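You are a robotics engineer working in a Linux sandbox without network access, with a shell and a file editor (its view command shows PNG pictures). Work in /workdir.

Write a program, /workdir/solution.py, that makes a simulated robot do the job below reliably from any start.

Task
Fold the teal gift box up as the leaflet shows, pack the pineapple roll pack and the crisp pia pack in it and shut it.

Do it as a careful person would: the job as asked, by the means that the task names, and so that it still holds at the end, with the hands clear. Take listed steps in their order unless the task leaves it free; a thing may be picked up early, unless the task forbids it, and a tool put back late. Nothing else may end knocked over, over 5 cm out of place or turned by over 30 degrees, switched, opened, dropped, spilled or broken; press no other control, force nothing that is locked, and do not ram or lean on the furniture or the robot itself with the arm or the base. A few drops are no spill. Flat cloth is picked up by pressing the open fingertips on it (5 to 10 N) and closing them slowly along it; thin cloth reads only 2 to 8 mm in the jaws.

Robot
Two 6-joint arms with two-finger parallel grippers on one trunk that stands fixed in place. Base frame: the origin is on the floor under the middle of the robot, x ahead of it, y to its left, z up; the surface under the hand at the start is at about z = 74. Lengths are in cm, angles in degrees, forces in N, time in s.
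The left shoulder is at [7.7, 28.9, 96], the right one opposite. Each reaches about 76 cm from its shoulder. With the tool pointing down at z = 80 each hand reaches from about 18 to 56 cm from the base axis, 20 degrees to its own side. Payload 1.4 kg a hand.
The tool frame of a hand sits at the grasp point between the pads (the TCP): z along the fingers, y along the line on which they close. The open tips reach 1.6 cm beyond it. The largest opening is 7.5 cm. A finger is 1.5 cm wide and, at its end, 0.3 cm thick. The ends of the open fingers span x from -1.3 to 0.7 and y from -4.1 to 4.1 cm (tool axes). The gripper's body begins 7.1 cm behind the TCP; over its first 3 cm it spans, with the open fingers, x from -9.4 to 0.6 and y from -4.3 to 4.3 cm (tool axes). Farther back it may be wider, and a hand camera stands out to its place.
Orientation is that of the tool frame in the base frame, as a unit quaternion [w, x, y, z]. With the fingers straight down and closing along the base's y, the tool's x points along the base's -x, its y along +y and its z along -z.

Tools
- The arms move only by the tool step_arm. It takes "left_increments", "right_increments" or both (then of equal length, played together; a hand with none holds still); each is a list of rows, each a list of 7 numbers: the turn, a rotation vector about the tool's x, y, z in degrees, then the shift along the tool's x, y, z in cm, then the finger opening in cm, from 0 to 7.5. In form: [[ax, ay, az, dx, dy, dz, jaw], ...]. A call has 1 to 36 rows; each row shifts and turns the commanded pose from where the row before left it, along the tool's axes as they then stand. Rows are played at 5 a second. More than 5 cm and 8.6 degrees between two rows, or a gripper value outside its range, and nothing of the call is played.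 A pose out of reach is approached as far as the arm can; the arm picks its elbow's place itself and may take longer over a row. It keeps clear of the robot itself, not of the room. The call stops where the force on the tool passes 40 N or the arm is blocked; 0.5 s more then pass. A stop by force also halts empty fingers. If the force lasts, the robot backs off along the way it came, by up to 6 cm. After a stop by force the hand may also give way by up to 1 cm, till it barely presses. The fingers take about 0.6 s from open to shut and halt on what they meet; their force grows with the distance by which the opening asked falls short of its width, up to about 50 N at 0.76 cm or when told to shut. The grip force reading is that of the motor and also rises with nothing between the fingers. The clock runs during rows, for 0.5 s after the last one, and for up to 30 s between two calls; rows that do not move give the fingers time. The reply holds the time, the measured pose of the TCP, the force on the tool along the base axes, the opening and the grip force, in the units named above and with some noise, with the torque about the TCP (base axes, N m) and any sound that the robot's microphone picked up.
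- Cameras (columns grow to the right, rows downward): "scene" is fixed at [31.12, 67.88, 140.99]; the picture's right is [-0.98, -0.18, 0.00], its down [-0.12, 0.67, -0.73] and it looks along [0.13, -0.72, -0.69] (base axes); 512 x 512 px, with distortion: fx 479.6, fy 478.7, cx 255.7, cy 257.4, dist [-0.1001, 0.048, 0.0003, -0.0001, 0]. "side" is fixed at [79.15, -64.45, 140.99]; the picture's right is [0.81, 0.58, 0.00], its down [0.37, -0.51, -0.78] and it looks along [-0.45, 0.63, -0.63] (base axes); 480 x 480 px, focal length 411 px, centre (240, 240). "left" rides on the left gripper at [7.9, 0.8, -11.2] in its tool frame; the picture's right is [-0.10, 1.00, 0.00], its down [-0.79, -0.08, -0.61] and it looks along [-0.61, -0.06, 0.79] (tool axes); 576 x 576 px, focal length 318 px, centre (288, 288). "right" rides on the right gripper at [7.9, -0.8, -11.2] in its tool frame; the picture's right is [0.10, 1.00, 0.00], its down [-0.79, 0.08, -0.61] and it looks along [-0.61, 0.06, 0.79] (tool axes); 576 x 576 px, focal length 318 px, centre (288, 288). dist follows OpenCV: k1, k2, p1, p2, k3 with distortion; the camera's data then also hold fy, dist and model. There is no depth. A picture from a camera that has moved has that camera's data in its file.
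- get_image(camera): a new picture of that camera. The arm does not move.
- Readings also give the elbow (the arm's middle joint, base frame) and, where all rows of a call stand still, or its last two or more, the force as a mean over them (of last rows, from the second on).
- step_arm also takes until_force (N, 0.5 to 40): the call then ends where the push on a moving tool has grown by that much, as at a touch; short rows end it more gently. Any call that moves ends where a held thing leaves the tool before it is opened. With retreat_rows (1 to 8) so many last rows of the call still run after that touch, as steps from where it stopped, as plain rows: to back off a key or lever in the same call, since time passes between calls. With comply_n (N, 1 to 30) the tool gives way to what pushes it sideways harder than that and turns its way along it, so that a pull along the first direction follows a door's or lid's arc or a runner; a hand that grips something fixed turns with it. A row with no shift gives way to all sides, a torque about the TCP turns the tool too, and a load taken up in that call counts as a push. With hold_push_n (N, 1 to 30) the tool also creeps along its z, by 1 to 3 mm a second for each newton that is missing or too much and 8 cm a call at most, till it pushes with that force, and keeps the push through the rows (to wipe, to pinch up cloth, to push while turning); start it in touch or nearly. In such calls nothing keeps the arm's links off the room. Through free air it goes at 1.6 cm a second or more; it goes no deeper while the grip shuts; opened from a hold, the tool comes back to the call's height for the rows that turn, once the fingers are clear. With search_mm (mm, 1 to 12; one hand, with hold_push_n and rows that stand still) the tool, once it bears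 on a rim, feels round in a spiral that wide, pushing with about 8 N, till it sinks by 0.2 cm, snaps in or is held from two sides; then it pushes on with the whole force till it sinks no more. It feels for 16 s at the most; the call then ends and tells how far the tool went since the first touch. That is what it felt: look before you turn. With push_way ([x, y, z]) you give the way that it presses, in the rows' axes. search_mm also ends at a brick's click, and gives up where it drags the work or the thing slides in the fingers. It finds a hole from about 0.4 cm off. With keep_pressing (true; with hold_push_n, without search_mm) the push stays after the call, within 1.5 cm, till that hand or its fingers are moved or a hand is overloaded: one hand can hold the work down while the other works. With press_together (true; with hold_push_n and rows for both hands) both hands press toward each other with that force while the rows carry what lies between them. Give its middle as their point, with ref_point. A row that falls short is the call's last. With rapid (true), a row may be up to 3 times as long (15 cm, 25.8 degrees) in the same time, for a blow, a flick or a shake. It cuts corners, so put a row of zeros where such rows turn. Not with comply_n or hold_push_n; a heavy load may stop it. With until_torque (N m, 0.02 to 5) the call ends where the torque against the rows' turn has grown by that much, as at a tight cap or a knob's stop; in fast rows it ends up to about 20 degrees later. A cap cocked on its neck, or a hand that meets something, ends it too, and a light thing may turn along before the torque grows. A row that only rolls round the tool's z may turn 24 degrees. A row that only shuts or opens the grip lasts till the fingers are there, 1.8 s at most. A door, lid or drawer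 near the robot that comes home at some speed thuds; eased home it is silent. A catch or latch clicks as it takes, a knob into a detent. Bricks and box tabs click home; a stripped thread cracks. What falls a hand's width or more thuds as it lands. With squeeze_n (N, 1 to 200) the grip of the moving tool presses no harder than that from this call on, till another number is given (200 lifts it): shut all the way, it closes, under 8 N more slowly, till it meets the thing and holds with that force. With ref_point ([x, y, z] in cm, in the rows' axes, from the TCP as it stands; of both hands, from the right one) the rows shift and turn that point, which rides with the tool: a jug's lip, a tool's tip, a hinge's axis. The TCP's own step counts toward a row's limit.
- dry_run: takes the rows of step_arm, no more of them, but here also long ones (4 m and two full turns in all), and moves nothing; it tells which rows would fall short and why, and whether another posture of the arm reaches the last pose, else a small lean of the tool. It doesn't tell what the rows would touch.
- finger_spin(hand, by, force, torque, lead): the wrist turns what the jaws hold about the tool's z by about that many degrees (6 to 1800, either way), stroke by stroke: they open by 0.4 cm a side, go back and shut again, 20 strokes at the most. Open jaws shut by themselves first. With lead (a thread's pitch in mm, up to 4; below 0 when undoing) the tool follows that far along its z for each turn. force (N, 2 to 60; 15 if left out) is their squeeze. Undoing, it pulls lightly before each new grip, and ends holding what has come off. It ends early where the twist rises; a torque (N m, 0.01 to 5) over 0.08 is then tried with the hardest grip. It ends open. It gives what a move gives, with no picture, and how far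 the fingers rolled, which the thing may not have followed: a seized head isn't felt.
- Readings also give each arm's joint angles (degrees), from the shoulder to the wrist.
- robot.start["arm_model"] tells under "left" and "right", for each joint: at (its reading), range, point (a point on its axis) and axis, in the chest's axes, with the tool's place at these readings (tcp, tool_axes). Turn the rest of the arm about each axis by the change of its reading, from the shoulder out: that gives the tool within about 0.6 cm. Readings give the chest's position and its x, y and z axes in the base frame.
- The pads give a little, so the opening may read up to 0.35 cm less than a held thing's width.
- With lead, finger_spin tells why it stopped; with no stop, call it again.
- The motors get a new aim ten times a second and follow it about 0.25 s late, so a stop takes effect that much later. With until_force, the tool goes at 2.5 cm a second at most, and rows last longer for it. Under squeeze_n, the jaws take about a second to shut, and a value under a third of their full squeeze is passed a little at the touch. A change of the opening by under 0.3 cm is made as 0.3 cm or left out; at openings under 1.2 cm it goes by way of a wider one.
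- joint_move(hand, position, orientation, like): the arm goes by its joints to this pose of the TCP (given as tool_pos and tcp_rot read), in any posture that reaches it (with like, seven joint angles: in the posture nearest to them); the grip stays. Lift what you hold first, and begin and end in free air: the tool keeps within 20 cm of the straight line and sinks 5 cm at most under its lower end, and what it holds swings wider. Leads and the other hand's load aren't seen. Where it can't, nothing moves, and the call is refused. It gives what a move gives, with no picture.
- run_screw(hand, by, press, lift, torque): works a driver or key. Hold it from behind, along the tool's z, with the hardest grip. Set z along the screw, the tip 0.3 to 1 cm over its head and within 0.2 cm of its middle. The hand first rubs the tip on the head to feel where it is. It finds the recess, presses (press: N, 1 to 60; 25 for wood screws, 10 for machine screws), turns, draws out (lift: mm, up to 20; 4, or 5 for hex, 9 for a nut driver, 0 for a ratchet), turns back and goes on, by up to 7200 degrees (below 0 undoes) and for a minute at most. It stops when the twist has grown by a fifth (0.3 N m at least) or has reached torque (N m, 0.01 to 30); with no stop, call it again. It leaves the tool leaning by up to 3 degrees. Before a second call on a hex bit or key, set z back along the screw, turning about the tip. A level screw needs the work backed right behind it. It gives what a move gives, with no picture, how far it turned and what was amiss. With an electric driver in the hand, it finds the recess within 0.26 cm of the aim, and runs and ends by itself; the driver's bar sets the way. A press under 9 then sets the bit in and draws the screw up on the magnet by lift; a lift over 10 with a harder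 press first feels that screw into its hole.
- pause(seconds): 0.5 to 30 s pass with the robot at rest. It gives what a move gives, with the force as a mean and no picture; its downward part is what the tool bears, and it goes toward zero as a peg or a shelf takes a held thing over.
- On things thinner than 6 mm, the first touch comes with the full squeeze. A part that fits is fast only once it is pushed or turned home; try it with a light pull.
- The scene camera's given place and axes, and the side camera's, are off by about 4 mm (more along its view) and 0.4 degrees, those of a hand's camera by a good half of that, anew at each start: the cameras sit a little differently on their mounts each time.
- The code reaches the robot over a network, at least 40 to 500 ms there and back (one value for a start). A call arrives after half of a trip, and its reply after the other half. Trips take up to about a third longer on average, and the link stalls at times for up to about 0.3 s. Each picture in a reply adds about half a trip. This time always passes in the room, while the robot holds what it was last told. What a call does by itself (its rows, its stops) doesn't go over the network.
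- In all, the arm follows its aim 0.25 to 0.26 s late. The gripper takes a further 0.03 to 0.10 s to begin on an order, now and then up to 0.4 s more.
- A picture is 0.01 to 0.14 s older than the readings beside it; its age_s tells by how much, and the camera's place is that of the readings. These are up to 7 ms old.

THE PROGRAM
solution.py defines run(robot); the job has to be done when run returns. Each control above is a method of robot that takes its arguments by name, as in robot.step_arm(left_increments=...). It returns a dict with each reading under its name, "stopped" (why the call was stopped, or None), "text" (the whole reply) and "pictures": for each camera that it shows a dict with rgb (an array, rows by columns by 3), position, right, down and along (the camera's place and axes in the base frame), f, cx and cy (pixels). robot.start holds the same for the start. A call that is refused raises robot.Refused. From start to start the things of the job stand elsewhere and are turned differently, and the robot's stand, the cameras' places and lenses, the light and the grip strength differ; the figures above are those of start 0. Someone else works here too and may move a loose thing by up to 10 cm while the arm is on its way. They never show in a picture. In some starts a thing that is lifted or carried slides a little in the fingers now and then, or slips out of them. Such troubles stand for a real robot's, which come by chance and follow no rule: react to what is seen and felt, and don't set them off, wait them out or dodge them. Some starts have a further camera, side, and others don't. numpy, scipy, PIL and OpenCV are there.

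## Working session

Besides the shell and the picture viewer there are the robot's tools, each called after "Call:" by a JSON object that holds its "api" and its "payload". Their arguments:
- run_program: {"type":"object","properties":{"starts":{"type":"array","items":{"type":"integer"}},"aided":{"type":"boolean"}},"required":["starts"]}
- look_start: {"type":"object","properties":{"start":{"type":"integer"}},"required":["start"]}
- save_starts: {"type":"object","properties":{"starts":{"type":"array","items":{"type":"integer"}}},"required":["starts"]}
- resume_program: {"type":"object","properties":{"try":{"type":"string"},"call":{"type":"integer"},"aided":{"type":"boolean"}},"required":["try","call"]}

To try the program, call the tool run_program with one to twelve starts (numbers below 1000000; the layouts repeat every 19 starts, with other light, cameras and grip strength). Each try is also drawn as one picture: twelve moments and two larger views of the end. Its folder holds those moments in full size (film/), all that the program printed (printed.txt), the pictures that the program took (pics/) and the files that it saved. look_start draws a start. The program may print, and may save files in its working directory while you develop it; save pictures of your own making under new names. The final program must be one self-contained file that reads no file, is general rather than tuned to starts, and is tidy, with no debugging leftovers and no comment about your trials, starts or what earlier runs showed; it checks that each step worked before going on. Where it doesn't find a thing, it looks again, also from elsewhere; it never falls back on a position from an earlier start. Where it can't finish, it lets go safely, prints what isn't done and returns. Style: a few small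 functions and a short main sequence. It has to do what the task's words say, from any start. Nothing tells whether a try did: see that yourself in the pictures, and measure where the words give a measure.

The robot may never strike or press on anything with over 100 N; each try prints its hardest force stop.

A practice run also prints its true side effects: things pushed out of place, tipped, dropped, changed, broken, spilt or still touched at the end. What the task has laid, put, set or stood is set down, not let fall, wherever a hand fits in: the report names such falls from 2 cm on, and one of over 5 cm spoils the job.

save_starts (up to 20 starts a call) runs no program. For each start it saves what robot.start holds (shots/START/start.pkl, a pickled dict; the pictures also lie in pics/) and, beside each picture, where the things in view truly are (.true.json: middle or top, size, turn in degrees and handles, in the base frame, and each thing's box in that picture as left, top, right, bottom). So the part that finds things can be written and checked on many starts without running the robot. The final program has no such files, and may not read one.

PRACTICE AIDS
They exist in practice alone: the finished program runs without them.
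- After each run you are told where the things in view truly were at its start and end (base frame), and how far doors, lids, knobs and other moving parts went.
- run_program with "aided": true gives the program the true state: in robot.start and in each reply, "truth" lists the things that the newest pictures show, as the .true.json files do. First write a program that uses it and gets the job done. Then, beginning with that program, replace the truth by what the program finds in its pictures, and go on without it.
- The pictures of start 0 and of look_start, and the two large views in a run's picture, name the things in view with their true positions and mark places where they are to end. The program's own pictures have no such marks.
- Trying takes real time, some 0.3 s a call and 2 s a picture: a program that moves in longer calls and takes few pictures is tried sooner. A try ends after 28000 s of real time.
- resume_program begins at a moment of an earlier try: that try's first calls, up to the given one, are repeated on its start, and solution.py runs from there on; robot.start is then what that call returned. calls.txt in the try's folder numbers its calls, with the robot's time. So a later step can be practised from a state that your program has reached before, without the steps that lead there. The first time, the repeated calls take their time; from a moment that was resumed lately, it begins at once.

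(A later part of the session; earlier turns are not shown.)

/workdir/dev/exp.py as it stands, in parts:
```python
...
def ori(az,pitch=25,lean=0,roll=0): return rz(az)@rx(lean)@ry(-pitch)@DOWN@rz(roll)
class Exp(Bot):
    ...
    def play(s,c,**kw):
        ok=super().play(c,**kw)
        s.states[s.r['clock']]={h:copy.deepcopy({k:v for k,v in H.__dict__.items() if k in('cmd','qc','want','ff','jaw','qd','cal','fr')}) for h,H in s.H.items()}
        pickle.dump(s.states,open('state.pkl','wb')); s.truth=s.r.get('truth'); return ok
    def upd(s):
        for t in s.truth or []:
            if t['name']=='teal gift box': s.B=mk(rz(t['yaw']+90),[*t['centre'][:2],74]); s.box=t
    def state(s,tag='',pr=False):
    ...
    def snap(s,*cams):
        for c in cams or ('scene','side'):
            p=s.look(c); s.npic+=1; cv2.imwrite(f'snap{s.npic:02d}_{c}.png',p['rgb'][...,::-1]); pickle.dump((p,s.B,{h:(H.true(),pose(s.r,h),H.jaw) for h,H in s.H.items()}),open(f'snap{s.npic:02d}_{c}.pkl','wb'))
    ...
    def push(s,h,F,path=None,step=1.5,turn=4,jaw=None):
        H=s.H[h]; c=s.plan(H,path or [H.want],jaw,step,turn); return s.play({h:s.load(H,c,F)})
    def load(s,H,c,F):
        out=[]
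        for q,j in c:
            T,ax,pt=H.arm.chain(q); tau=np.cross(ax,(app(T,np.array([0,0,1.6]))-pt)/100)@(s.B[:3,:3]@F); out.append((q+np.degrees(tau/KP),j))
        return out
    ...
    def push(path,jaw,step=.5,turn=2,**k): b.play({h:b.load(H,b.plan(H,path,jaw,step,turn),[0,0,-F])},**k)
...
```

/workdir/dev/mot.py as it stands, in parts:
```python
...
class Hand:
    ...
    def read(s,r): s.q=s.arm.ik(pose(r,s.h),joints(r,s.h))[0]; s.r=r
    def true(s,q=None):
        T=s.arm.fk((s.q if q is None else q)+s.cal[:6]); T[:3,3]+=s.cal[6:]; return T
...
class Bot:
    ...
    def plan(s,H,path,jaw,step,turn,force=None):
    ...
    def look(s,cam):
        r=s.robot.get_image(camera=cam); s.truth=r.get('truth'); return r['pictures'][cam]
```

Call:
{"api": "run_program", "payload": {"starts": [0]}}

```text
start 0: the program ran to its end; ended at 29 s after 24 calls; force stops 0; side effects: none; picture: runs/017_start0/film.png
truly, at the start (base frame, cm): teal gift box middle [40.6, -2.6, 74.1], turned -77.0 degrees; pineapple roll pack middle [43.1, 26.3, 74.9], turned -55.0 degrees; teal gift box inside top [41.0, -2.5, 74.3], turned -77.0 degrees; crisp pia pack middle [38.5, -33.0, 74.9], turned 35.0 degrees; teal gift box right front ear middle [34.4, -14.9, 74.1], turned to -0.0 degrees (shut 90.0, open 0.0); teal gift box left front ear middle [29.7, 5.8, 74.1], turned to -0.0 degrees (shut 90.0, open 0.0); teal gift box left wall top middle [37.3, 11.8, 74.1], turned to 0.0 degrees (shut 90.0, open 0.0); teal gift box right outer wall middle [43.1, -13.7, 74.1], turned to -0.0 degrees (shut 90.0, open 0.0); teal gift box left outer wall middle [38.1, 8.5, 74.1], turned to -0.0 degrees (shut 90.0, open 0.0); teal gift box left inner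 wall middle [36.6, 15.0, 74.1], turned to 0.0 degrees (shut 90.0, open 0.0); teal gift box right wall top middle [43.9, -17.0, 74.1], turned to 0.0 degrees (shut 90.0, open 0.0); teal gift box right inner wall middle [44.6, -20.3, 74.1], turned to 0.0 degrees (shut 90.0, open 0.0); teal gift box front wall middle [31.9, -4.6, 74.1], turned to 0.0 degrees (shut 90.0, open 0.0); teal gift box right back ear middle [51.6, -11.0, 74.1], turned to 0.0 degrees (shut 90.0, open 0.0); teal gift box left back ear middle [46.9, 9.7, 74.1], turned to 0.0 degrees (shut 90.0, open 0.0); teal gift box back wall middle [49.4, -0.6, 74.1], turned to -0.0 degrees (shut 90.0, open 0.0)
truly, at the end (base frame, cm): teal gift box middle [40.6, -2.6, 74.1], turned -77.0 degrees; pineapple roll pack middle [43.1, 26.3, 74.9], turned -55.0 degrees; teal gift box inside top [41.0, -2.5, 74.3], turned -77.0 degrees; crisp pia pack middle [38.5, -33.0, 74.9], turned 35.0 degrees; teal gift box back wall middle [49.4, -0.6, 74.1], turned to -0.0 degrees (shut 90.0, open 0.0); teal gift box right back ear middle [51.6, -11.0, 74.1], turned to 0.0 degrees (shut 90.0, open 0.0); teal gift box lid middle [57.9, 1.3, 74.1], turned to -0.0 degrees (shut 90.0, open 0.0); teal gift box left front ear middle [29.7, 5.8, 74.1], turned to -0.0 degrees (shut 90.0, open 0.0); teal gift box left back ear middle [46.9, 9.7, 74.1], turned to 0.0 degrees (shut 90.0, open 0.0); teal gift box front wall middle [31.9, -4.6, 74.1], turned to 0.0 degrees (shut 90.0, open 0.0); teal gift box right outer wall middle [43.1, -13.7, 74.1], turned to -0.0 degrees (shut 90.0, open 0.0); teal gift box right lid wing middle [60.1, -7.9, 74.1], turned to 0.0 degrees (shut 90.0, open 0.0); teal gift box left outer wall middle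 [38.1, 8.5, 74.1], turned to -0.0 degrees (shut 90.0, open 0.0); teal gift box right wall top middle [43.9, -17.0, 74.1], turned to 0.0 degrees (shut 90.0, open 0.0); teal gift box left lid wing middle [55.9, 10.6, 74.1], turned to 0.0 degrees (shut 90.0, open 0.0); teal gift box left wall top middle [37.3, 11.8, 74.1], turned to 0.0 degrees (shut 90.0, open 0.0)
truly, parts that move: teal gift box right front ear turns from 90 (shut) to 0 (open) degrees: -0 at the start, -0 to -0 on the way, -0 at the end; teal gift box left front ear turns from 90 (shut) to 0 (open) degrees: -0 at the start, -0 to -0 on the way, -0 at the end; teal gift box left wall top turns from 90 (shut) to 0 (open) degrees: 0 at the start, 0 to 0 on the way, 0 at the end; teal gift box right outer wall turns from 90 (shut) to 0 (open) degrees: -0 at the start, -0 to -0 on the way, -0 at the end; teal gift box left outer wall turns from 90 (shut) to 0 (open) degrees: -0 at the start, -0 to -0 on the way, -0 at the end; teal gift box left inner wall turns from 90 (shut) to 0 (open) degrees: 0 at the start, 0 to 0 on the way, 0 at the end; teal gift box right wall top turns from 90 (shut) to 0 (open) degrees: 0 at the start, 0 to 0 on the way, 0 at the end; teal gift box right inner wall turns from 90 (shut) to 0 (open) degrees: 0 at the start, 0 to 0 on the way, 0 at the end
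face45 every row is in reach
face25 left hand would fall short: row 16 (row 16: the arm would meet the other arm; short by 0.4 cm and 0.0 degrees; another posture of 
!! stopped in row 2 (left hand): the arm was blocked (arm near the other arm); the commanded pose is now the measured one ['stops so far: 1', 'stopped in row 2 (left hand): the arm was blocked (arm near the other arm); the commanded pose is now the measured one']
face0 every row is in reach
side left hand would fall short: row 9 (row 9: the arm would meet the other arm; short by 0.5 cm and 0.0 degrees; no clear posture reac
side open left hand would fall short: row 9 (row 9: the arm would meet the other arm; short by 0.4 cm and 0.0 degrees; no clear posture reac
lean30 every row is in reach
T every row is in reach
stag every row is in reach
```

```bash
cd /workdir
cat >> dev/exp.py <<'E'
class Flap:
    """hinge through o, flat outward direction d"""
    def __init__(s,b,h,o,d,L,az,pitch=20,w=3.):
        s.b,s.h,s.L,s.az,s.pitch,s.w=b,h,L,az,pitch,w; s.o=np.array([*o,0.]); s.d=np.array([*d,0.]); s.s=np.sign((rz(az)@[0,1,0])@s.d); s.z0=0
    def T(s,p,lean):
        R=ori(s.az,s.pitch,-s.s*lean); return s.b.B@mk(R,p+[0,0,s.z0]-R@[.6,s.s*(s.w/2+.15),1.6])
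    def flat(s,r,z,lean): return s.T(s.o+s.d*r+[0,0,z],lean)
    def arc(s,a,r,lean):
        a=np.radians(a); return s.T(s.o+s.d*(r*np.cos(a)+.15*np.sin(a))+[0,0,.15+r*np.sin(a)-.15*np.cos(a)],lean)
    def at(s):
        p=app(np.linalg.inv(s.b.B)@s.b.H[s.h].true(),np.array([.6,s.s*(s.w/2+.15),1.6]))-s.o; return np.array([p@s.d,p[2]-s.z0])
    def go(s,path,**k): return s.b.go(**{s.h:path},jaw=s.w,**k)
    def stick(s,top=45,lean=15,over=1.8):
        b=s.b; L=s.L
        s.go([s.flat(L+1,4,lean),s.flat(L+1,.8,lean)]); s.go([s.flat(L+1,-.6,lean)],step=.4); s.z0+=s.at()[1]; print('z0 %.2f'%s.z0,end=' ')
        s.go([s.flat(L+.8,-.2,lean),s.flat(L-over,-.2,lean)],step=.5); print(s.at(),b.r[s.h+'_contact_force'],end=' ')
        s.go([s.arc(a,L-over+.4,lean) for a in np.linspace(5,top,5)],step=.5); print(s.at(),end=' '); b.state('stick',1)
        s.go([s.arc(top,L+1.2,lean)])
def hold(b,h,p,R,F=20,jaw=7.5):
    T=lambda z:b.B@mk(R,np.array([*p,z])-R@[.6,0,1.6])
    b.go(**{h:[T(6),T(1.2)]},jaw=jaw); b.go(**{h:[T(.3)]},step=.5); b.push(h,[0,0,-F],[T(.1)])
E
cat > solution.py <<'E'
import sys; sys.path.insert(0,'/workdir/dev')
from exp import *
def run(robot):
    b=Exp(robot)
    hold(b,'right',(5,-4.5),ori(80,42)); print(b.r['right_contact_force'])
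    f=Flap(b,'left',(-5.85,3),(-1,0),6,-90,25)
    f.stick(); f.go([f.flat(7.2,.3,45)]); b.state('rest',1)
    f.go([f.flat(4.8,.3,45)],step=.6)
    a0=15
    for a in (90,120,140,156,175):
        f.go([f.arc(t,4.7,45-t/9) for t in np.linspace(a0,a,7)],step=.8); print(f.at(),end=' '); b.state('in',1)
        if a in (90,156): b.snap('scene')
        a0=.63*(a-13)-30
        f.go([f.arc(t,4.7,45-t/9) for t in np.linspace(a,a0,7)],step=1.2); b.state('  out',1)
    b.snap('side','scene')
E
```

```text
(no output)
```

Call:
{"api": "run_program", "payload": {"starts": [0], "aided": true}}

```text
start 0: the program ran to its end; ended at 54 s after 24 calls; force stops 0; side effects: gift mailer is still touched; gift mailer back is still touched; picture: runs/018_start0/film.png
truly, at the start (base frame, cm): teal gift box middle [40.6, -2.6, 74.1], turned -77.0 degrees; pineapple roll pack middle [43.1, 26.3, 74.9], turned -55.0 degrees; teal gift box inside top [41.0, -2.5, 74.3], turned -77.0 degrees; crisp pia pack middle [38.5, -33.0, 74.9], turned 35.0 degrees; teal gift box right front ear middle [34.4, -14.9, 74.1], turned to -0.0 degrees (shut 90.0, open 0.0); teal gift box left front ear middle [29.7, 5.8, 74.1], turned to -0.0 degrees (shut 90.0, open 0.0); teal gift box left wall top middle [37.3, 11.8, 74.1], turned to 0.0 degrees (shut 90.0, open 0.0); teal gift box right outer wall middle [43.1, -13.7, 74.1], turned to -0.0 degrees (shut 90.0, open 0.0); teal gift box left outer wall middle [38.1, 8.5, 74.1], turned to -0.0 degrees (shut 90.0, open 0.0); teal gift box left inner wall middle [36.6, 15.0, 74.1], turned to 0.0 degrees (shut 90.0, open 0.0); teal gift box right wall top middle [43.9, -17.0, 74.1], turned to 0.0 degrees (shut 90.0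, open 0.0); teal gift box right inner wall middle [44.6, -20.3, 74.1], turned to 0.0 degrees (shut 90.0, open 0.0); teal gift box front wall middle [31.9, -4.6, 74.1], turned to 0.0 degrees (shut 90.0, open 0.0); teal gift box right back ear middle [51.6, -11.0, 74.1], turned to 0.0 degrees (shut 90.0, open 0.0); teal gift box left back ear middle [46.9, 9.7, 74.1], turned to 0.0 degrees (shut 90.0, open 0.0); teal gift box back wall middle [49.4, -0.6, 74.1], turned to -0.0 degrees (shut 90.0, open 0.0)
truly, at the end (base frame, cm): teal gift box middle [40.6, -2.6, 74.1], turned -77.0 degrees; pineapple roll pack middle [43.1, 26.3, 74.9], turned -55.0 degrees; teal gift box inside top [41.0, -2.5, 74.3], turned -77.0 degrees; crisp pia pack middle [38.5, -33.0, 74.9], turned 35.0 degrees; teal gift box back wall middle [49.4, -0.6, 74.1], turned to -0.0 degrees (shut 90.0, open 0.0); teal gift box right back ear middle [51.6, -11.0, 74.2], turned to 0.0 degrees (shut 90.0, open 0.0); teal gift box front wall middle [31.9, -4.6, 74.2], turned to -0.0 degrees (shut 90.0, open 0.0); teal gift box right outer wall middle [43.2, -13.7, 74.1], turned to 0.0 degrees (shut 90.0, open 0.0); teal gift box left front ear middle [29.7, 5.8, 74.2], turned to -0.0 degrees (shut 90.0, open 0.0); teal gift box right wall top middle [43.9, -17.0, 74.2], turned to -0.0 degrees (shut 90.0, open 0.0); teal gift box left outer wall middle [38.1, 8.5, 74.2], turned to -0.0 degrees (shut 90.0, open 0.0); teal gift box right inner wall middle [44.7, -20.3, 74.2], turned to -0.0 degrees (shut 90.0, open 0.0); teal gift box right lid wing middle [60.1, -7.9, 74.2], turned to 0.0 degrees (shut 90.0, open 0.0); teal gift box lid middle [57.9, 1.3, 74.1], turned to 0.0 degrees (shut 90.0,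 open 0.0); teal gift box left wall top middle [37.3, 11.8, 74.2], turned to -0.0 degrees (shut 90.0, open 0.0); teal gift box right front ear middle [34.4, -14.9, 74.2], turned to 0.0 degrees (shut 90.0, open 0.0)
truly, parts that move: teal gift box right front ear turns from 90 (shut) to 0 (open) degrees: -0 at the start, -0 to -0 on the way, 0 at the end; teal gift box left front ear turns from 90 (shut) to 0 (open) degrees: -0 at the start, -0 to -0 on the way, -0 at the end; teal gift box left wall top turns from 90 (shut) to 0 (open) degrees: 0 at the start, 0 to 0 on the way, -0 at the end; teal gift box right outer wall turns from 90 (shut) to 0 (open) degrees: -0 at the start, -0 to -0 on the way, 0 at the end; teal gift box left outer wall turns from 90 (shut) to 0 (open) degrees: -0 at the start, -0 to -0 on the way, -0 at the end; teal gift box left inner wall turns from 90 (shut) to 0 (open) degrees: 0 at the start, 0 to 0 on the way, 0 at the end; teal gift box right wall top turns from 90 (shut) to 0 (open) degrees: 0 at the start, 0 to 0 on the way, -0 at the end; teal gift box right inner wall turns from 90 (shut) to 0 (open) degrees: 0 at the start, 0 to 0 on the way, -0 at the end
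[-1.5, -0.7, 20.0]
z0 -0.16 [5.12 0.26] [-4.4, 2.9, 3.7] [3.52 3.18] 17.7 stick ([40.6, -2.6, 74.2], 13.0, 0) 
!! None ["left hand out of reach, approached as far as the arm can: row 6 (row 6: the arm would meet the robot's body; short by 0.7 cm and 4.0 degrees)"]
20.6 rest ([40.6, -2.6, 74.2], 13.0, 0) 
!! None ["left hand out of reach, approached as far as the arm can: row 1 (row 1: the arm would meet the robot's body; short by 1.3 cm and 5.0 degrees)"]
[0.18 4.16] 25.0 in ([40.6, -2.6, 74.2], 13.0, 0) 
27.2   out ([40.6, -2.6, 74.2], 13.0, 0) 
[-2.25  4.03] 30.6 in ([40.6, -2.6, 74.2], 13.0, 0) 
32.8   out ([40.6, -2.6, 74.2], 13.0, 0) 
[-3.56  3.08] 36.1 in ([40.6, -2.6, 74.2], 13.0, 0) 
39.5   out ([40.6, -2.6, 74.1], 13.0, 0) 
[-4.2   1.96] 42.8 in ([40.6, -2.6, 74.1], 13.0, 0) 
46.3   out ([40.6, -2.6, 74.1], 13.0, 0) 
[-4.15  0.42] 50.9 in ([40.6, -2.6, 74.1], 13.0, 0) 
54.2   out ([40.6, -2.6, 74.1], 13.0, 0)
```

```bash
cd /workdir; cat > solution.py <<'E'
import sys; sys.path.insert(0,'/workdir/dev')
from exp import *
def run(robot):
    b=Exp(robot,parent='018'); b.upd()
    for pitch,lean,dz in ((25,15,.2),(25,15,.6),(25,0,.2),(25,0,.6),(25,-10,.3),(8,15,.2),(8,15,.6),(8,0,.3),(8,-10,.3)):
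        f=Flap(b,'left',(-5.85,3 if pitch>20 else 6.5),(-1,0),6,-90,pitch); L=6
        f.go([f.flat(L+.8,1,lean)]); f.go([f.flat(L+.8,-.6,lean)],step=.4); f.z0+=f.at()[1]; s='%d %d %.1f z0 %.2f |'%(pitch,lean,dz,f.z0)
        for r in (6.2,5.6,5,4.4,3.8):
            f.go([f.flat(r,-dz,lean)],step=.4); s+=' %.2f/%.2f'%tuple(f.at())
        s+=' F%s'%b.r['left_contact_force']
        f.go([f.flat(4,1,lean)],step=.3); s+=' up %.2f/%.2f'%tuple(f.at()); b.state(); print(s,b.ang.get('F'))
        f.go([f.flat(7,1,lean)]); b.look('scene'); b.upd()
E
head -4 runs/018*/calls.txt
```

```text
1 4.8 s step_arm
2 5.9 s step_arm
3 7.3 s step_arm
4 11.3 s step_arm
```

Call:
{"api": "resume_program", "payload": {"try": "018_start0", "call": 3, "aided": true}}

```text
start 0: the program ran to its end; ended at 115 s after 90 calls; force stops 0; side effects: gift mailer is still touched; gift mailer back is still touched; picture: runs/019_start0/film.png
truly, at the start (base frame, cm): teal gift box middle [40.6, -2.6, 74.1], turned -77.0 degrees; pineapple roll pack middle [43.1, 26.3, 74.9], turned -55.0 degrees; teal gift box inside top [41.0, -2.5, 74.3], turned -77.0 degrees; crisp pia pack middle [38.5, -33.0, 74.9], turned 35.0 degrees; teal gift box right front ear middle [34.4, -14.9, 74.1], turned to -0.0 degrees (shut 90.0, open 0.0); teal gift box left front ear middle [29.7, 5.8, 74.1], turned to -0.0 degrees (shut 90.0, open 0.0); teal gift box left wall top middle [37.3, 11.8, 74.1], turned to 0.0 degrees (shut 90.0, open 0.0); teal gift box right outer wall middle [43.1, -13.7, 74.1], turned to -0.0 degrees (shut 90.0, open 0.0); teal gift box left outer wall middle [38.1, 8.5, 74.1], turned to -0.0 degrees (shut 90.0, open 0.0); teal gift box left inner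 wall middle [36.6, 15.0, 74.1], turned to 0.0 degrees (shut 90.0, open 0.0); teal gift box right wall top middle [43.9, -17.0, 74.1], turned to 0.0 degrees (shut 90.0, open 0.0); teal gift box right inner wall middle [44.6, -20.3, 74.1], turned to 0.0 degrees (shut 90.0, open 0.0); teal gift box front wall middle [31.9, -4.6, 74.1], turned to 0.0 degrees (shut 90.0, open 0.0); teal gift box right back ear middle [51.6, -11.0, 74.1], turned to 0.0 degrees (shut 90.0, open 0.0); teal gift box left back ear middle [46.9, 9.7, 74.1], turned to 0.0 degrees (shut 90.0, open 0.0); teal gift box back wall middle [49.4, -0.6, 74.1], turned to -0.0 degrees (shut 90.0, open 0.0)
truly, at the end (base frame, cm): teal gift box middle [40.6, -2.6, 74.1], turned -77.0 degrees; pineapple roll pack middle [43.1, 26.3, 74.9], turned -55.0 degrees; teal gift box inside top [41.0, -2.5, 74.3], turned -77.0 degrees; crisp pia pack middle [38.5, -33.0, 74.9], turned 35.0 degrees; teal gift box left front ear middle [29.7, 5.8, 74.2], turned to -0.0 degrees (shut 90.0, open 0.0); teal gift box back wall middle [49.4, -0.6, 74.1], turned to -0.0 degrees (shut 90.0, open 0.0); teal gift box front wall middle [32.0, -4.6, 74.2], turned to -0.0 degrees (shut 90.0, open 0.0); teal gift box right back ear middle [51.6, -11.0, 74.2], turned to 0.0 degrees (shut 90.0, open 0.0); teal gift box right outer wall middle [43.2, -13.7, 74.1], turned to 0.0 degrees (shut 90.0, open 0.0); teal gift box right wall top middle [43.9, -17.0, 74.2], turned to -0.0 degrees (shut 90.0, open 0.0); teal gift box left outer wall middle [38.1, 8.5, 74.2], turned to -0.0 degrees (shut 90.0, open 0.0); teal gift box right inner wall middle [44.7, -20.3, 74.2], turned to -0.0 degrees (shut 90.0, open 0.0); teal gift box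 right lid wing middle [60.1, -7.9, 74.2], turned to 0.0 degrees (shut 90.0, open 0.0); teal gift box lid middle [58.0, 1.3, 74.1], turned to 0.0 degrees (shut 90.0, open 0.0); teal gift box left wall top middle [37.4, 11.8, 74.2], turned to -0.0 degrees (shut 90.0, open 0.0); teal gift box right front ear middle [34.4, -14.9, 74.2], turned to 0.0 degrees (shut 90.0, open 0.0)
truly, parts that move: teal gift box right front ear turns from 90 (shut) to 0 (open) degrees: -0 at the start, -0 to -0 on the way, 0 at the end; teal gift box left front ear turns from 90 (shut) to 0 (open) degrees: -0 at the start, -0 to -0 on the way, -0 at the end; teal gift box left wall top turns from 90 (shut) to 0 (open) degrees: 0 at the start, 0 to 0 on the way, -0 at the end; teal gift box right outer wall turns from 90 (shut) to 0 (open) degrees: -0 at the start, -0 to -0 on the way, 0 at the end; teal gift box left outer wall turns from 90 (shut) to 0 (open) degrees: -0 at the start, -0 to -0 on the way, -0 at the end; teal gift box left inner wall turns from 90 (shut) to 0 (open) degrees: 0 at the start, 0 to 0 on the way, 0 at the end; teal gift box right wall top turns from 90 (shut) to 0 (open) degrees: 0 at the start, 0 to 0 on the way, -0 at the end; teal gift box right inner wall turns from 90 (shut) to 0 (open) degrees: 0 at the start, 0 to 0 on the way, -0 at the end
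resume 7.3 7.3
25 15 0.2 z0 -0.18 | 6.35/0.14 6.28/0.01 6.22/0.00 6.20/-0.00 6.17/-0.01 F[-7.9, 2.6, 5.2] up 6.20/0.34 2.9
25 15 0.6 z0 -0.16 | 6.89/-0.03 6.83/-0.01 6.76/-0.03 6.77/-0.05 6.73/-0.06 F[-10.0, 3.6, 10.2] up 6.17/0.26 3.1
25 0 0.2 z0 -0.01 | 5.99/0.49 5.62/-0.00 5.17/0.00 4.39/0.00 3.70/-0.01 F[-2.1, 2.0, 0.9] up 4.17/0.76 -0.0
25 0 0.6 z0 -0.04 | 6.62/0.07 6.56/0.13 6.11/0.14 5.36/0.13 4.44/0.09 F[-4.7, 2.4, 4.3] up 4.28/0.75 -0.0
25 -10 0.3 z0 0.50 | 5.94/0.42 5.66/0.06 5.32/0.09 4.60/0.09 3.99/0.08 F[-4.0, 2.1, 0.9] up 4.33/0.79 -0.0
8 15 0.2 z0 -0.20 | 6.35/-0.04 6.23/-0.03 6.19/-0.02 6.16/-0.04 6.10/-0.06 F[-7.5, 1.8, 3.2] up 6.13/0.19 2.2
8 15 0.6 z0 -0.21 | 6.73/-0.01 6.66/-0.03 6.63/-0.05 6.16/-0.05 6.11/-0.05 F[-8.2, 1.7, 6.0] up 6.13/0.25 3.6
8 0 0.3 z0 -0.06 | 6.27/0.05 5.69/0.06 5.19/0.04 4.51/0.05 3.92/0.04 F[-3.3, 2.0, 1.2] up 4.27/0.82 -0.0
8 -10 0.3 z0 0.49 | 6.05/0.26 5.54/0.06 4.96/0.05 4.28/0.09 3.81/0.07 F[-3.8, 3.6, 0.8] up 4.21/0.83 -0.0
```

```bash
cd /workdir
python3 - <<'E'
s=open('dev/exp.py').read()
a=s.index('    def stick('); c=s.index('def hold(')
s=s[:a]+'''    def stick(s,top=45,lean=15,over=2.2):
        b=s.b; L=s.L
        s.go([s.flat(L+.8,4,lean),s.flat(L+.8,.8,lean)]); s.go([s.flat(L+.8,-.65,lean)],step=.4); s.z0+=s.at()[1]; print('z0 %.2f'%s.z0,end=' ')
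        s.go([s.flat(L-over,-.55,lean),s.flat(L-over,.7,lean)],step=.4); print(s.at(),b.r[s.h+'_contact_force'],end=' ')
        s.go([s.arc(a,L-over+.2,lean) for a in np.linspace(20,top+12,5)],step=.5); print(s.at(),end=' '); b.state('stick',1)
        s.go([s.arc(top,L+1.2,lean)])
'''+s[c:]
open('dev/exp.py','w').write(s)
E
cat > solution.py <<'E'
import sys; sys.path.insert(0,'/workdir/dev')
from exp import *
def run(robot):
    b=Exp(robot,parent='018'); b.upd()
    f=Flap(b,'left',(-5.85,3),(-1,0),6,-90,25)
    f.stick(); f.go([f.flat(7.2,.3,30)]); b.state('rest',1)
    f.go([f.flat(5.1,.3,30)],step=.6)
    a0=15
    for a in (90,120,140,156,175):
        f.go([f.arc(t,4.7,30) for t in np.linspace(a0,a,7)],step=.8); print(f.at(),end=' '); b.state('in',1)
        if a in (90,156): b.snap('scene')
        a0=.63*(a-13)-30
        f.go([f.arc(t,4.7,30) for t in np.linspace(a,a0,7)],step=1.2); b.state('  out',1)
    b.snap('side','scene')
E
```

```text
(no output)
```

Call:
{"api": "resume_program", "payload": {"try": "018_start0", "call": 3, "aided": true}}

```text
start 0: the program ran to its end; ended at 55 s after 21 calls; force stops 0; side effects: gift mailer is still touched; gift mailer back is still touched; picture: runs/020_start0/film.png
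truly, at the start (base frame, cm): teal gift box middle [40.6, -2.6, 74.1], turned -77.0 degrees; pineapple roll pack middle [43.1, 26.3, 74.9], turned -55.0 degrees; teal gift box inside top [41.0, -2.5, 74.3], turned -77.0 degrees; crisp pia pack middle [38.5, -33.0, 74.9], turned 35.0 degrees; teal gift box right front ear middle [34.4, -14.9, 74.1], turned to -0.0 degrees (shut 90.0, open 0.0); teal gift box left front ear middle [29.7, 5.8, 74.1], turned to -0.0 degrees (shut 90.0, open 0.0); teal gift box left wall top middle [37.3, 11.8, 74.1], turned to 0.0 degrees (shut 90.0, open 0.0); teal gift box right outer wall middle [43.1, -13.7, 74.1], turned to -0.0 degrees (shut 90.0, open 0.0); teal gift box left outer wall middle [38.1, 8.5, 74.1], turned to -0.0 degrees (shut 90.0, open 0.0); teal gift box left inner wall middle [36.6, 15.0, 74.1], turned to 0.0 degrees (shut 90.0, open 0.0); teal gift box right wall top middle [43.9, -17.0, 74.1], turned to 0.0 degrees (shut 90.0, open 0.0); teal gift box right inner wall middle [44.6, -20.3, 74.1], turned to 0.0 degrees (shut 90.0, open 0.0); teal gift box front wall middle [31.9, -4.6, 74.1], turned to 0.0 degrees (shut 90.0, open 0.0); teal gift box right back ear middle [51.6, -11.0, 74.1], turned to 0.0 degrees (shut 90.0, open 0.0); teal gift box left back ear middle [46.9, 9.7, 74.1], turned to 0.0 degrees (shut 90.0, open 0.0); teal gift box back wall middle [49.4, -0.6, 74.1], turned to -0.0 degrees (shut 90.0, open 0.0)
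truly, at the end (base frame, cm): teal gift box middle [40.6, -2.6, 74.1], turned -77.0 degrees; pineapple roll pack middle [43.1, 26.3, 74.9], turned -55.0 degrees; teal gift box inside top [41.0, -2.5, 74.3], turned -77.0 degrees; crisp pia pack middle [38.5, -33.0, 74.9], turned 35.0 degrees; teal gift box back wall middle [49.4, -0.6, 74.1], turned to -0.0 degrees (shut 90.0, open 0.0); teal gift box right back ear middle [51.6, -11.0, 74.2], turned to 0.0 degrees (shut 90.0, open 0.0); teal gift box front wall middle [31.9, -4.6, 74.2], turned to 0.9 degrees (shut 90.0, open 0.0); teal gift box right outer wall middle [43.2, -13.7, 74.1], turned to 0.0 degrees (shut 90.0, open 0.0); teal gift box left front ear middle [29.7, 5.8, 74.2], turned to -0.0 degrees (shut 90.0, open 0.0); teal gift box right wall top middle [43.9, -17.0, 74.2], turned to -0.0 degrees (shut 90.0, open 0.0); teal gift box left outer wall middle [38.1, 8.5, 74.2], turned to -0.0 degrees (shut 90.0, open 0.0); teal gift box right inner wall middle [44.7, -20.3, 74.2], turned to -0.0 degrees (shut 90.0, open 0.0); teal gift box right lid wing middle [60.1, -7.9, 74.2], turned to 0.0 degrees (shut 90.0, open 0.0); teal gift box lid middle [57.9, 1.3, 74.1], turned to 0.0 degrees (shut 90.0, open 0.0); teal gift box right front ear middle [34.4, -14.9, 74.2], turned to -0.0 degrees (shut 90.0, open 0.0); teal gift box left wall top middle [37.4, 11.8, 74.2], turned to 0.0 degrees (shut 90.0, open 0.0)
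truly, parts that move: teal gift box right front ear turns from 90 (shut) to 0 (open) degrees: -0 at the start, -0 to -0 on the way, -0 at the end; teal gift box left front ear turns from 90 (shut) to 0 (open) degrees: -0 at the start, -0 to -0 on the way, -0 at the end; teal gift box left wall top turns from 90 (shut) to 0 (open) degrees: 0 at the start, 0 to 0 on the way, 0 at the end; teal gift box right outer wall turns from 90 (shut) to 0 (open) degrees: -0 at the start, -0 to -0 on the way, 0 at the end; teal gift box left outer wall turns from 90 (shut) to 0 (open) degrees: -0 at the start, -0 to -0 on the way, -0 at the end; teal gift box left inner wall turns from 90 (shut) to 0 (open) degrees: 0 at the start, 0 to 0 on the way, 0 at the end; teal gift box right wall top turns from 90 (shut) to 0 (open) degrees: 0 at the start, 0 to 0 on the way, -0 at the end; teal gift box right inner wall turns from 90 (shut) to 0 (open) degrees: 0 at the start, 0 to 0 on the way, -0 at the end
resume 7.3 7.3
z0 -0.19 [6.14 0.1 ] [-5.0, -1.1, -2.0] [2.53 3.26] 18.7 stick ([40.6, -2.6, 74.2], 13.0, 0) F=1
21.3 rest ([40.6, -2.6, 74.2], 13.0, 0) F=1
[0.08 4.9 ] 26.4 in ([40.6, -2.6, 74.2], 13.0, 0) F=1
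28.6   out ([40.6, -2.6, 74.2], 13.0, 0) F=1
[-2.34  4.48] 32.0 in ([40.6, -2.6, 74.2], 13.0, 0) F=1
34.2   out ([40.6, -2.6, 74.2], 13.0, 0) F=1
[-3.56  3.39] 37.7 in ([40.6, -2.6, 74.1], 13.0, 0) F=1
41.1   out ([40.6, -2.6, 74.1], 13.0, 0) F=1
[-4.28  2.23] 44.5 in ([40.6, -2.6, 74.1], 13.0, 0) F=1
47.9   out ([40.6, -2.6, 74.1], 13.0, 0) F=1
[-4.56  0.71] 51.3 in ([40.6, -2.6, 74.1], 13.0, 0) F=1
54.7   out ([40.6, -2.6, 74.1], 13.0, 0) F=1
```

```bash
cd /workdir; cat > solution.py <<'E'
import sys; sys.path.insert(0,'/workdir/dev')
from exp import *
def run(robot):
    b=Exp(robot,parent='018'); b.upd()
    for pitch,lean,over,w in ((25,15,2.2,3),(25,15,1.2,3),(25,30,2,3),(25,5,2,6),(5,15,2,3),(5,30,2,3),(5,5,2,6),(0,5,1.2,6),(-10,15,2,3),(12,8,2,4)):
        f=Flap(b,'left',(-5.85,3 if pitch>20 else 7.2),(-1,0),6,-90 if pitch>=0 else -90,pitch,w); L=6
        f.go([f.flat(L+.8,1,lean)]); f.go([f.flat(L+.8,-.65,lean)],step=.4); f.z0+=f.at()[1]; s='%d %d %.1f z0 %.2f |'%(pitch,lean,over,f.z0)
        f.go([f.flat(L-over,-.55,lean),f.flat(L-over,.7,lean)],step=.4); z=.7
        for i in range(6):
            b.state(); r,h=f.at(); a=b.ang.get('F'); s+=' %.2f/%.2f:%.2f'%(r,h,h-6*np.sin(np.radians(a)))
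            if a<.5 and h>.3: break
            if h<.85: z+=max(.2,1-h); f.go([f.flat(L-over,z,lean)],step=.3)
            else: b.r=robot.pause(seconds=2); b.truth=b.r['truth']; b.L.read(b.r)
        print(s,b.r['left_contact_force'][0])
        f.go([f.flat(7,1,lean)]); b.look('scene'); b.upd()
E
```

```text
(no output)
```

Call:
{"api": "resume_program", "payload": {"try": "018_start0", "call": 3, "aided": true}}

```text
start 0: the program ran to its end; ended at 227 s after 110 calls; force stops 1, the hardest at 44 N; side effects: gift mailer is still touched; picture: runs/021_start0/film.png
truly, at the start (base frame, cm): teal gift box middle [40.6, -2.6, 74.1], turned -77.0 degrees; pineapple roll pack middle [43.1, 26.3, 74.9], turned -55.0 degrees; teal gift box inside top [41.0, -2.5, 74.3], turned -77.0 degrees; crisp pia pack middle [38.5, -33.0, 74.9], turned 35.0 degrees; teal gift box right front ear middle [34.4, -14.9, 74.1], turned to -0.0 degrees (shut 90.0, open 0.0); teal gift box left front ear middle [29.7, 5.8, 74.1], turned to -0.0 degrees (shut 90.0, open 0.0); teal gift box left wall top middle [37.3, 11.8, 74.1], turned to 0.0 degrees (shut 90.0, open 0.0); teal gift box right outer wall middle [43.1, -13.7, 74.1], turned to -0.0 degrees (shut 90.0, open 0.0); teal gift box left outer wall middle [38.1, 8.5, 74.1], turned to -0.0 degrees (shut 90.0, open 0.0); teal gift box left inner wall middle [36.6, 15.0, 74.1], turned to 0.0 degrees (shut 90.0, open 0.0); teal gift box right wall top middle [43.9, -17.0, 74.1], turned to 0.0 degrees (shut 90.0, open 0.0); teal gift box right inner wall middle [44.6, -20.3, 74.1], turned to 0.0 degrees (shut 90.0, open 0.0); teal gift box front wall middle [31.9, -4.6, 74.1], turned to 0.0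 degrees (shut 90.0, open 0.0); teal gift box right back ear middle [51.6, -11.0, 74.1], turned to 0.0 degrees (shut 90.0, open 0.0); teal gift box left back ear middle [46.9, 9.7, 74.1], turned to 0.0 degrees (shut 90.0, open 0.0); teal gift box back wall middle [49.4, -0.6, 74.1], turned to -0.0 degrees (shut 90.0, open 0.0)
truly, at the end (base frame, cm): teal gift box middle [45.5, -1.4, 74.1], turned -91.0 degrees; pineapple roll pack middle [43.1, 26.3, 74.9], turned -55.0 degrees; teal gift box inside top [45.9, -1.4, 74.3], turned -91.0 degrees; crisp pia pack middle [38.5, -33.0, 74.9], turned 35.0 degrees; teal gift box left front ear middle [36.8, 9.3, 74.2], turned to -0.0 degrees (shut 90.0, open 0.0); teal gift box right outer wall middle [45.4, -12.8, 74.2], turned to 0.1 degrees (shut 90.0, open 0.0); teal gift box front wall middle [36.6, -1.4, 74.2], turned to 1.3 degrees (shut 90.0, open 0.0); teal gift box right back ear middle [54.3, -12.1, 74.2], turned to 0.1 degrees (shut 90.0, open 0.0); teal gift box back wall middle [54.5, -1.5, 74.1], turned to -0.0 degrees (shut 90.0, open 0.0); teal gift box right wall top middle [45.4, -16.2, 74.2], turned to -0.0 degrees (shut 90.0, open 0.0); teal gift box right front ear middle [36.6, -12.0, 74.2], turned to 0.0 degrees (shut 90.0, open 0.0); teal gift box right inner wall middle [45.4, -19.6, 74.2], turned to -0.0 degrees (shut 90.0, open 0.0); teal gift box left outer wall middle [45.6, 10.0, 74.2], turned to 0.0 degrees (shut 90.0, open 0.0); teal gift box left wall top middle [45.7, 13.3, 74.2], turned to 0.0 degrees (shut 90.0, open 0.0); teal gift box left inner wall middle [45.7, 16.7, 74.2], turned to 0.0 degrees (shut 90.0, open 0.0); teal gift box right lid wing middle [63.3, -11.1, 74.2],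 turned to 0.1 degrees (shut 90.0, open 0.0)
truly, parts that move: teal gift box right front ear turns from 90 (shut) to 0 (open) degrees: -0 at the start, -0 to -0 on the way, 0 at the end; teal gift box left front ear turns from 90 (shut) to 0 (open) degrees: -0 at the start, -0 to -0 on the way, -0 at the end; teal gift box left wall top turns from 90 (shut) to 0 (open) degrees: 0 at the start, 0 to 0 on the way, 0 at the end; teal gift box right outer wall turns from 90 (shut) to 0 (open) degrees: -0 at the start, -0 to 0.1 on the way, 0.1 at the end; teal gift box left outer wall turns from 90 (shut) to 0 (open) degrees: -0 at the start, -0 to -0 on the way, 0 at the end; teal gift box left inner wall turns from 90 (shut) to 0 (open) degrees: 0 at the start, 0 to 0 on the way, 0 at the end; teal gift box right wall top turns from 90 (shut) to 0 (open) degrees: 0 at the start, 0 to 0 on the way, -0 at the end; teal gift box right inner wall turns from 90 (shut) to 0 (open) degrees: 0 at the start, 0 to 0 on the way, -0 at the end
resume 7.3 7.3
25 15 2.2 z0 -0.18 | 6.15/0.13:0.01 4.28/1.33:1.26 4.22/1.34:1.26 4.22/1.35:1.27 4.21/1.35:1.27 4.21/1.35:1.27 0.9
25 15 1.2 z0 -0.16 | 6.18/0.08:-0.05 5.10/1.49:1.40 5.09/1.49:1.40 5.09/1.49:1.40 5.09/1.49:1.40 5.09/1.49:1.40 -0.6
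!! stopped in row 10 (left hand): the force on the tool passed its limit at 44 N (the readings are from after the stop); the commanded pose is now the measured one ['stops so far: 1, the hardest at 44 N', 'stopped in row 10 (left hand): the force on the tool passed its limit at 44 N (the readings are from after the stop); the commanded pose is now the measured one']
25 30 2.0 z0 -0.02 | 6.25/-0.01:-0.08 4.24/1.42:1.37 4.25/1.43:1.38 4.25/1.43:1.38 4.25/1.43:1.38 4.25/1.43:1.38 0.7
25 5 2.0 z0 -0.28 | 5.45/0.22:0.04 4.31/1.35:1.21 4.31/1.35:1.21 4.31/1.35:1.21 4.31/1.35:1.21 4.31/1.35:1.21 -1.0
5 15 2.0 z0 -0.22 | 5.43/-0.00:-0.13 4.44/1.43:1.30 4.44/1.44:1.31 4.44/1.44:1.31 4.44/1.44:1.31 4.44/1.44:1.31 -0.5
5 30 2.0 z0 -0.11 | 4.91/-0.01:-0.10 4.46/1.34:1.21 4.47/1.37:1.24 4.47/1.37:1.24 4.47/1.37:1.24 4.47/1.37:1.24 -0.6
5 5 2.0 z0 -0.34 | 5.43/0.29:0.15 4.55/1.23:1.09 4.55/1.23:1.09 4.55/1.23:1.09 4.55/1.23:1.09 4.55/1.23:1.09 -1.3
0 5 1.2 z0 -0.35 | 6.25/0.77:0.63 6.24/0.98:0.85 6.25/0.98:0.84 6.25/0.98:0.84 6.25/0.98:0.84 6.25/0.98:0.84 -0.4
-10 15 2.0 z0 -0.01 | 5.94/0.34:-0.02 5.47/1.40:1.29 5.48/1.41:1.30 5.48/1.41:1.30 5.48/1.41:1.30 5.48/1.41:1.30 -0.4
12 8 2.0 z0 -0.20 | 5.51/0.90:0.76 5.45/0.91:0.78 5.45/0.91:0.78 5.45/0.91:0.78 5.45/0.91:0.78 5.45/0.91:0.78 -0.1
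```

```bash
cd /workdir; head -9 runs/016*/calls.txt | tail -3; cat > solution.py <<'E'
import sys; sys.path.insert(0,'/workdir/dev')
from exp import *
def run(robot):
    b=Exp(robot,parent='016'); b.look('side'); b.upd(); b.state('',1); b.robot.step_arm(left_increments=[[0]*6+[7.5]],squeeze_n=200)
    f=Flap(b,'left',(-5.85,3),(-1,0),6,-90,25); f.z0=-.15
    f.go([f.flat(7.2,6,20)])
    hold(b,'right',(5,-4.5),ori(80,42))
    f.go([f.flat(7.2,1.5,30)]);f.go([f.flat(7,.2,30)],step=.5)
    f.go([f.flat(5.1,.25,30)],step=.6)
    a0=10
    def F(a):
        a=np.radians(a); v=b.B[:3,:3].T@b.r['left_contact_force']; return '%.1f'%(v@[np.sin(a),0,np.cos(a)])
    for a in (45,90,120,140,156,175):
        f.go([f.arc(t,4.7,30) for t in np.linspace(a0,a,7)],step=.6); b.state(); print(f.at(),b.ang.get('F'),F(a),end=' | ')
        f.go([f.arc(a-5,4.7,30)],step=.3); b.state(); print(b.ang.get('F'),F(a),end=' | ')
        if a in (90,156): b.snap('scene')
        a0=max(.63*(a-13)-20,8)
        f.go([f.arc(t,4.7,30) for t in np.linspace(a-5,a0,7)],step=1.2); b.state('  out',1)
    b.snap('side','scene')
E
```

```text
7 15.4 s step_arm
8 15.4 s get_image
9 16.6 s step_arm
```

Call:
{"api": "resume_program", "payload": {"try": "016_start0", "call": 10, "aided": true}}

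```text
start 0: the program ran to its end; ended at 77 s after 31 calls; force stops 0; side effects: gift mailer is still touched; gift mailer front is still touched; gift mailer back is still touched; picture: runs/022_start0/film.png
truly, at the start (base frame, cm): teal gift box middle [40.6, -2.6, 74.1], turned -77.0 degrees; pineapple roll pack middle [43.1, 26.3, 74.9], turned -55.0 degrees; teal gift box inside top [41.0, -2.5, 74.3], turned -77.0 degrees; crisp pia pack middle [38.5, -33.0, 74.9], turned 35.0 degrees; teal gift box right front ear middle [34.4, -14.9, 74.1], turned to -0.0 degrees (shut 90.0, open 0.0); teal gift box left front ear middle [29.7, 5.8, 74.1], turned to -0.0 degrees (shut 90.0, open 0.0); teal gift box left wall top middle [37.3, 11.8, 74.1], turned to 0.0 degrees (shut 90.0, open 0.0); teal gift box right outer wall middle [43.1, -13.7, 74.1], turned to -0.0 degrees (shut 90.0, open 0.0); teal gift box left outer wall middle [38.1, 8.5, 74.1], turned to -0.0 degrees (shut 90.0, open 0.0); teal gift box left inner wall middle [36.6, 15.0, 74.1], turned to 0.0 degrees (shut 90.0, open 0.0); teal gift box right wall top middle [43.9, -17.0, 74.1], turned to 0.0 degrees (shut 90.0, open 0.0); teal gift box right inner wall middle [44.6, -20.3, 74.1], turned to 0.0 degrees (shut 90.0, open 0.0); teal gift box front wall middle [31.9, -4.6, 74.1], turned to 0.0 degrees (shut 90.0, open 0.0); teal gift box right back ear middle [51.6, -11.0, 74.1], turned to 0.0 degrees (shut 90.0, open 0.0); teal gift box left back ear middle [46.9, 9.7, 74.1], turned to 0.0 degrees (shut 90.0, open 0.0); teal gift box back wall middle [49.4, -0.6, 74.1], turned to -0.0 degrees (shut 90.0, open 0.0)
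truly, at the end (base frame, cm): teal gift box middle [41.5, -2.5, 74.1], turned -78.0 degrees; pineapple roll pack middle [43.1, 26.3, 74.9], turned -55.0 degrees; teal gift box inside top [41.9, -2.4, 74.3], turned -78.0 degrees; crisp pia pack middle [38.5, -33.0, 74.9], turned 35.0 degrees; teal gift box front wall middle [35.5, -3.8, 77.2], turned to 85.4 degrees (shut 90.0, open 0.0); teal gift box right back ear middle [52.4, -10.9, 74.2], turned to 0.0 degrees (shut 90.0, open 0.0); teal gift box back wall middle [50.2, -0.6, 74.1], turned to -0.0 degrees (shut 90.0, open 0.0); teal gift box right outer wall middle [44.0, -13.6, 74.2], turned to 0.0 degrees (shut 90.0, open 0.0); teal gift box left front ear middle [32.5, 6.3, 77.0], turned to -15.7 degrees (shut 90.0, open 0.0); teal gift box right wall top middle [44.7, -16.9, 74.2], turned to -0.0 degrees (shut 90.0, open 0.0); teal gift box left outer wall middle [39.0, 8.6, 74.2], turned to 0.0 degrees (shut 90.0, open 0.0); teal gift box right front ear middle [37.1, -14.2, 77.0], turned to -15.7 degrees (shut 90.0, open 0.0); teal gift box right lid wing middle [61.0, -7.9, 74.2], turned to 0.0 degrees (shut 90.0, open 0.0); teal gift box right inner wall middle [45.4, -20.2, 74.2], turned to -0.0 degrees (shut 90.0, open 0.0); teal gift box lid middle [58.8, 1.3, 74.2], turned to 0.1 degrees (shut 90.0, open 0.0); teal gift box left wall top middle [38.3, 11.9, 74.2], turned to -0.0 degrees (shut 90.0, open 0.0)
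truly, parts that move: teal gift box right front ear turns from 90 (shut) to 0 (open) degrees: -0 at the start, -37.1 to -0 on the way, -15.7 at the end; teal gift box left front ear turns from 90 (shut) to 0 (open) degrees: -0 at the start, -37.1 to -0 on the way, -15.7 at the end; teal gift box left wall top turns from 90 (shut) to 0 (open) degrees: 0 at the start, 0 to 0 on the way, -0 at the end; teal gift box right outer wall turns from 90 (shut) to 0 (open) degrees: -0 at the start, -0 to 0.1 on the way, 0 at the end; teal gift box left outer wall turns from 90 (shut) to 0 (open) degrees: -0 at the start, -0 to 0.1 on the way, 0 at the end; teal gift box left inner wall turns from 90 (shut) to 0 (open) degrees: 0 at the start, 0 to 0 on the way, -0 at the end; teal gift box right wall top turns from 90 (shut) to 0 (open) degrees: 0 at the start, 0 to 0 on the way, -0 at the end; teal gift box right inner wall turns from 90 (shut) to 0 (open) degrees: 0 at the start, 0 to 0 on the way, -0 at the end
resume 18.2 18.2
18.2  ([41.5, -2.5, 74.2], 13.0, 0) F=10
[4.86 2.3 ] 32.2 -5.3 | 31.6 -1.5 | 38.0   out ([41.5, -2.5, 74.2], 13.0, 0) F=15
[2.15 3.77] 63.7 -6.3 | 63.0 -0.7 | 44.8   out ([41.5, -2.5, 74.2], 12.0, 0) F=36
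[-0.3   3.73] 98.2 -6.7 | 97.3 0.1 | 52.6   out ([41.5, -2.5, 74.2], 12.0, 0) F=52
[-2.79  3.32] 132.8 -4.2 | 132.7 0.2 | 60.7   out ([41.5, -2.5, 74.1], 12.0, 0) F=71
[-3.19  2.84] 140.1 -11.5 | 140.5 -3.9 | 68.7   out ([41.5, -2.5, 74.1], 12.0, 0) F=79 LFe=-1 RFe=-1
[-3.48  2.33] 147.7 -17.3 | 149.2 -9.2 | 76.6   out ([41.5, -2.5, 74.1], 12.0, 0) F=85 LFe=-16 RFe=-16
```

```bash
cd /workdir
cat >> dev/exp.py <<'E'
def pry2(b,h,E,d,az,name,pitch=15,tops=(6,10,14,18,22,26,30,35),sq=4,sq2=5,turn=4,F=25,l0=1.5,gap=.7):
    H=b.H[h]; d=np.array([*d,0.]); s=np.sign((rz(az)@[0,1,0])@d); A=np.array([*E,0.])+d*(gap-7.5)
    def T(z,lift,w=7.5):
        R=ori(az,pitch,s*lift); return b.B@mk(R,A+[0,0,z]-R@[.6,-s*w/2,1.3])
    def push(path,jaw,step=.5,turn=2,**k): b.play({h:b.load(H,b.plan(H,path,jaw,step,turn),[0,0,-F])},**k)
    def tips():
        w=b.r[h+'_width']; P=app(np.linalg.inv(b.B)@H.true(),np.array([[.6,-s*w/2,1.3],[.6,s*w/2,1.3]]))-[*E,0]; return 'A %.2f/%.2f B %.2f/%.2f w %.2f'%(P[0]@d,P[0,2],P[1]@d,P[1,2],w)
    b.go(**{h:[T(6,-l0),T(1.5,-l0)]},jaw=7.5,squeeze_n=200); b.go(**{h:[T(.5,-l0)]},step=.5); push([T(.3,-l0)],7.5); print(h,name,tips(),b.r[h+'_contact_force'])
    push([T(.3,1.5,7.5-gap)],0,turn=.5,squeeze_n=sq); print('  ',tips())
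    for top in tops:
        push([T(.3,top,7.4-gap)],0,turn=turn,squeeze_n=sq2); b.state(); print('  ',top,tips(),b.r[h+'_gripper_force'],[b.ang.get(n) for n in name.split()])
        if b.r[h+'_width']<5: break
    b.go(**{h:[T(.5,top,7.3-gap)]},jaw=7.5,squeeze_n=200); b.go(**{h:[T(2,top),T(8,top/2)]}); b.state('  out',1)
E
cat > solution.py <<'E'
import sys; sys.path.insert(0,'/workdir/dev')
from exp import *
def run(robot):
    b=Exp(robot); H=b.L
    b.go(right=mk(DOWN,[30,-30,95]))
    def up(): b.look('side'); b.upd(); b.look('scene'); b.upd()
    up(); pry2(b,'left',(-11.85,3.5),(-1,0),-90,'F')
    b.go(left=mk(DOWN,[30,30,95]))
    up(); pry2(b,'right',(0,-20.85),(0,-1),0,'RT RI',tops=(10,20,30,40))
    up(); pry2(b,'right',(8.1,-13.4),(0,-1),0,'RBe',tops=(10,20,30,40))
    pickle.dump(b.log,open('log.pkl','wb'))
E
```

```text
(no output)
```

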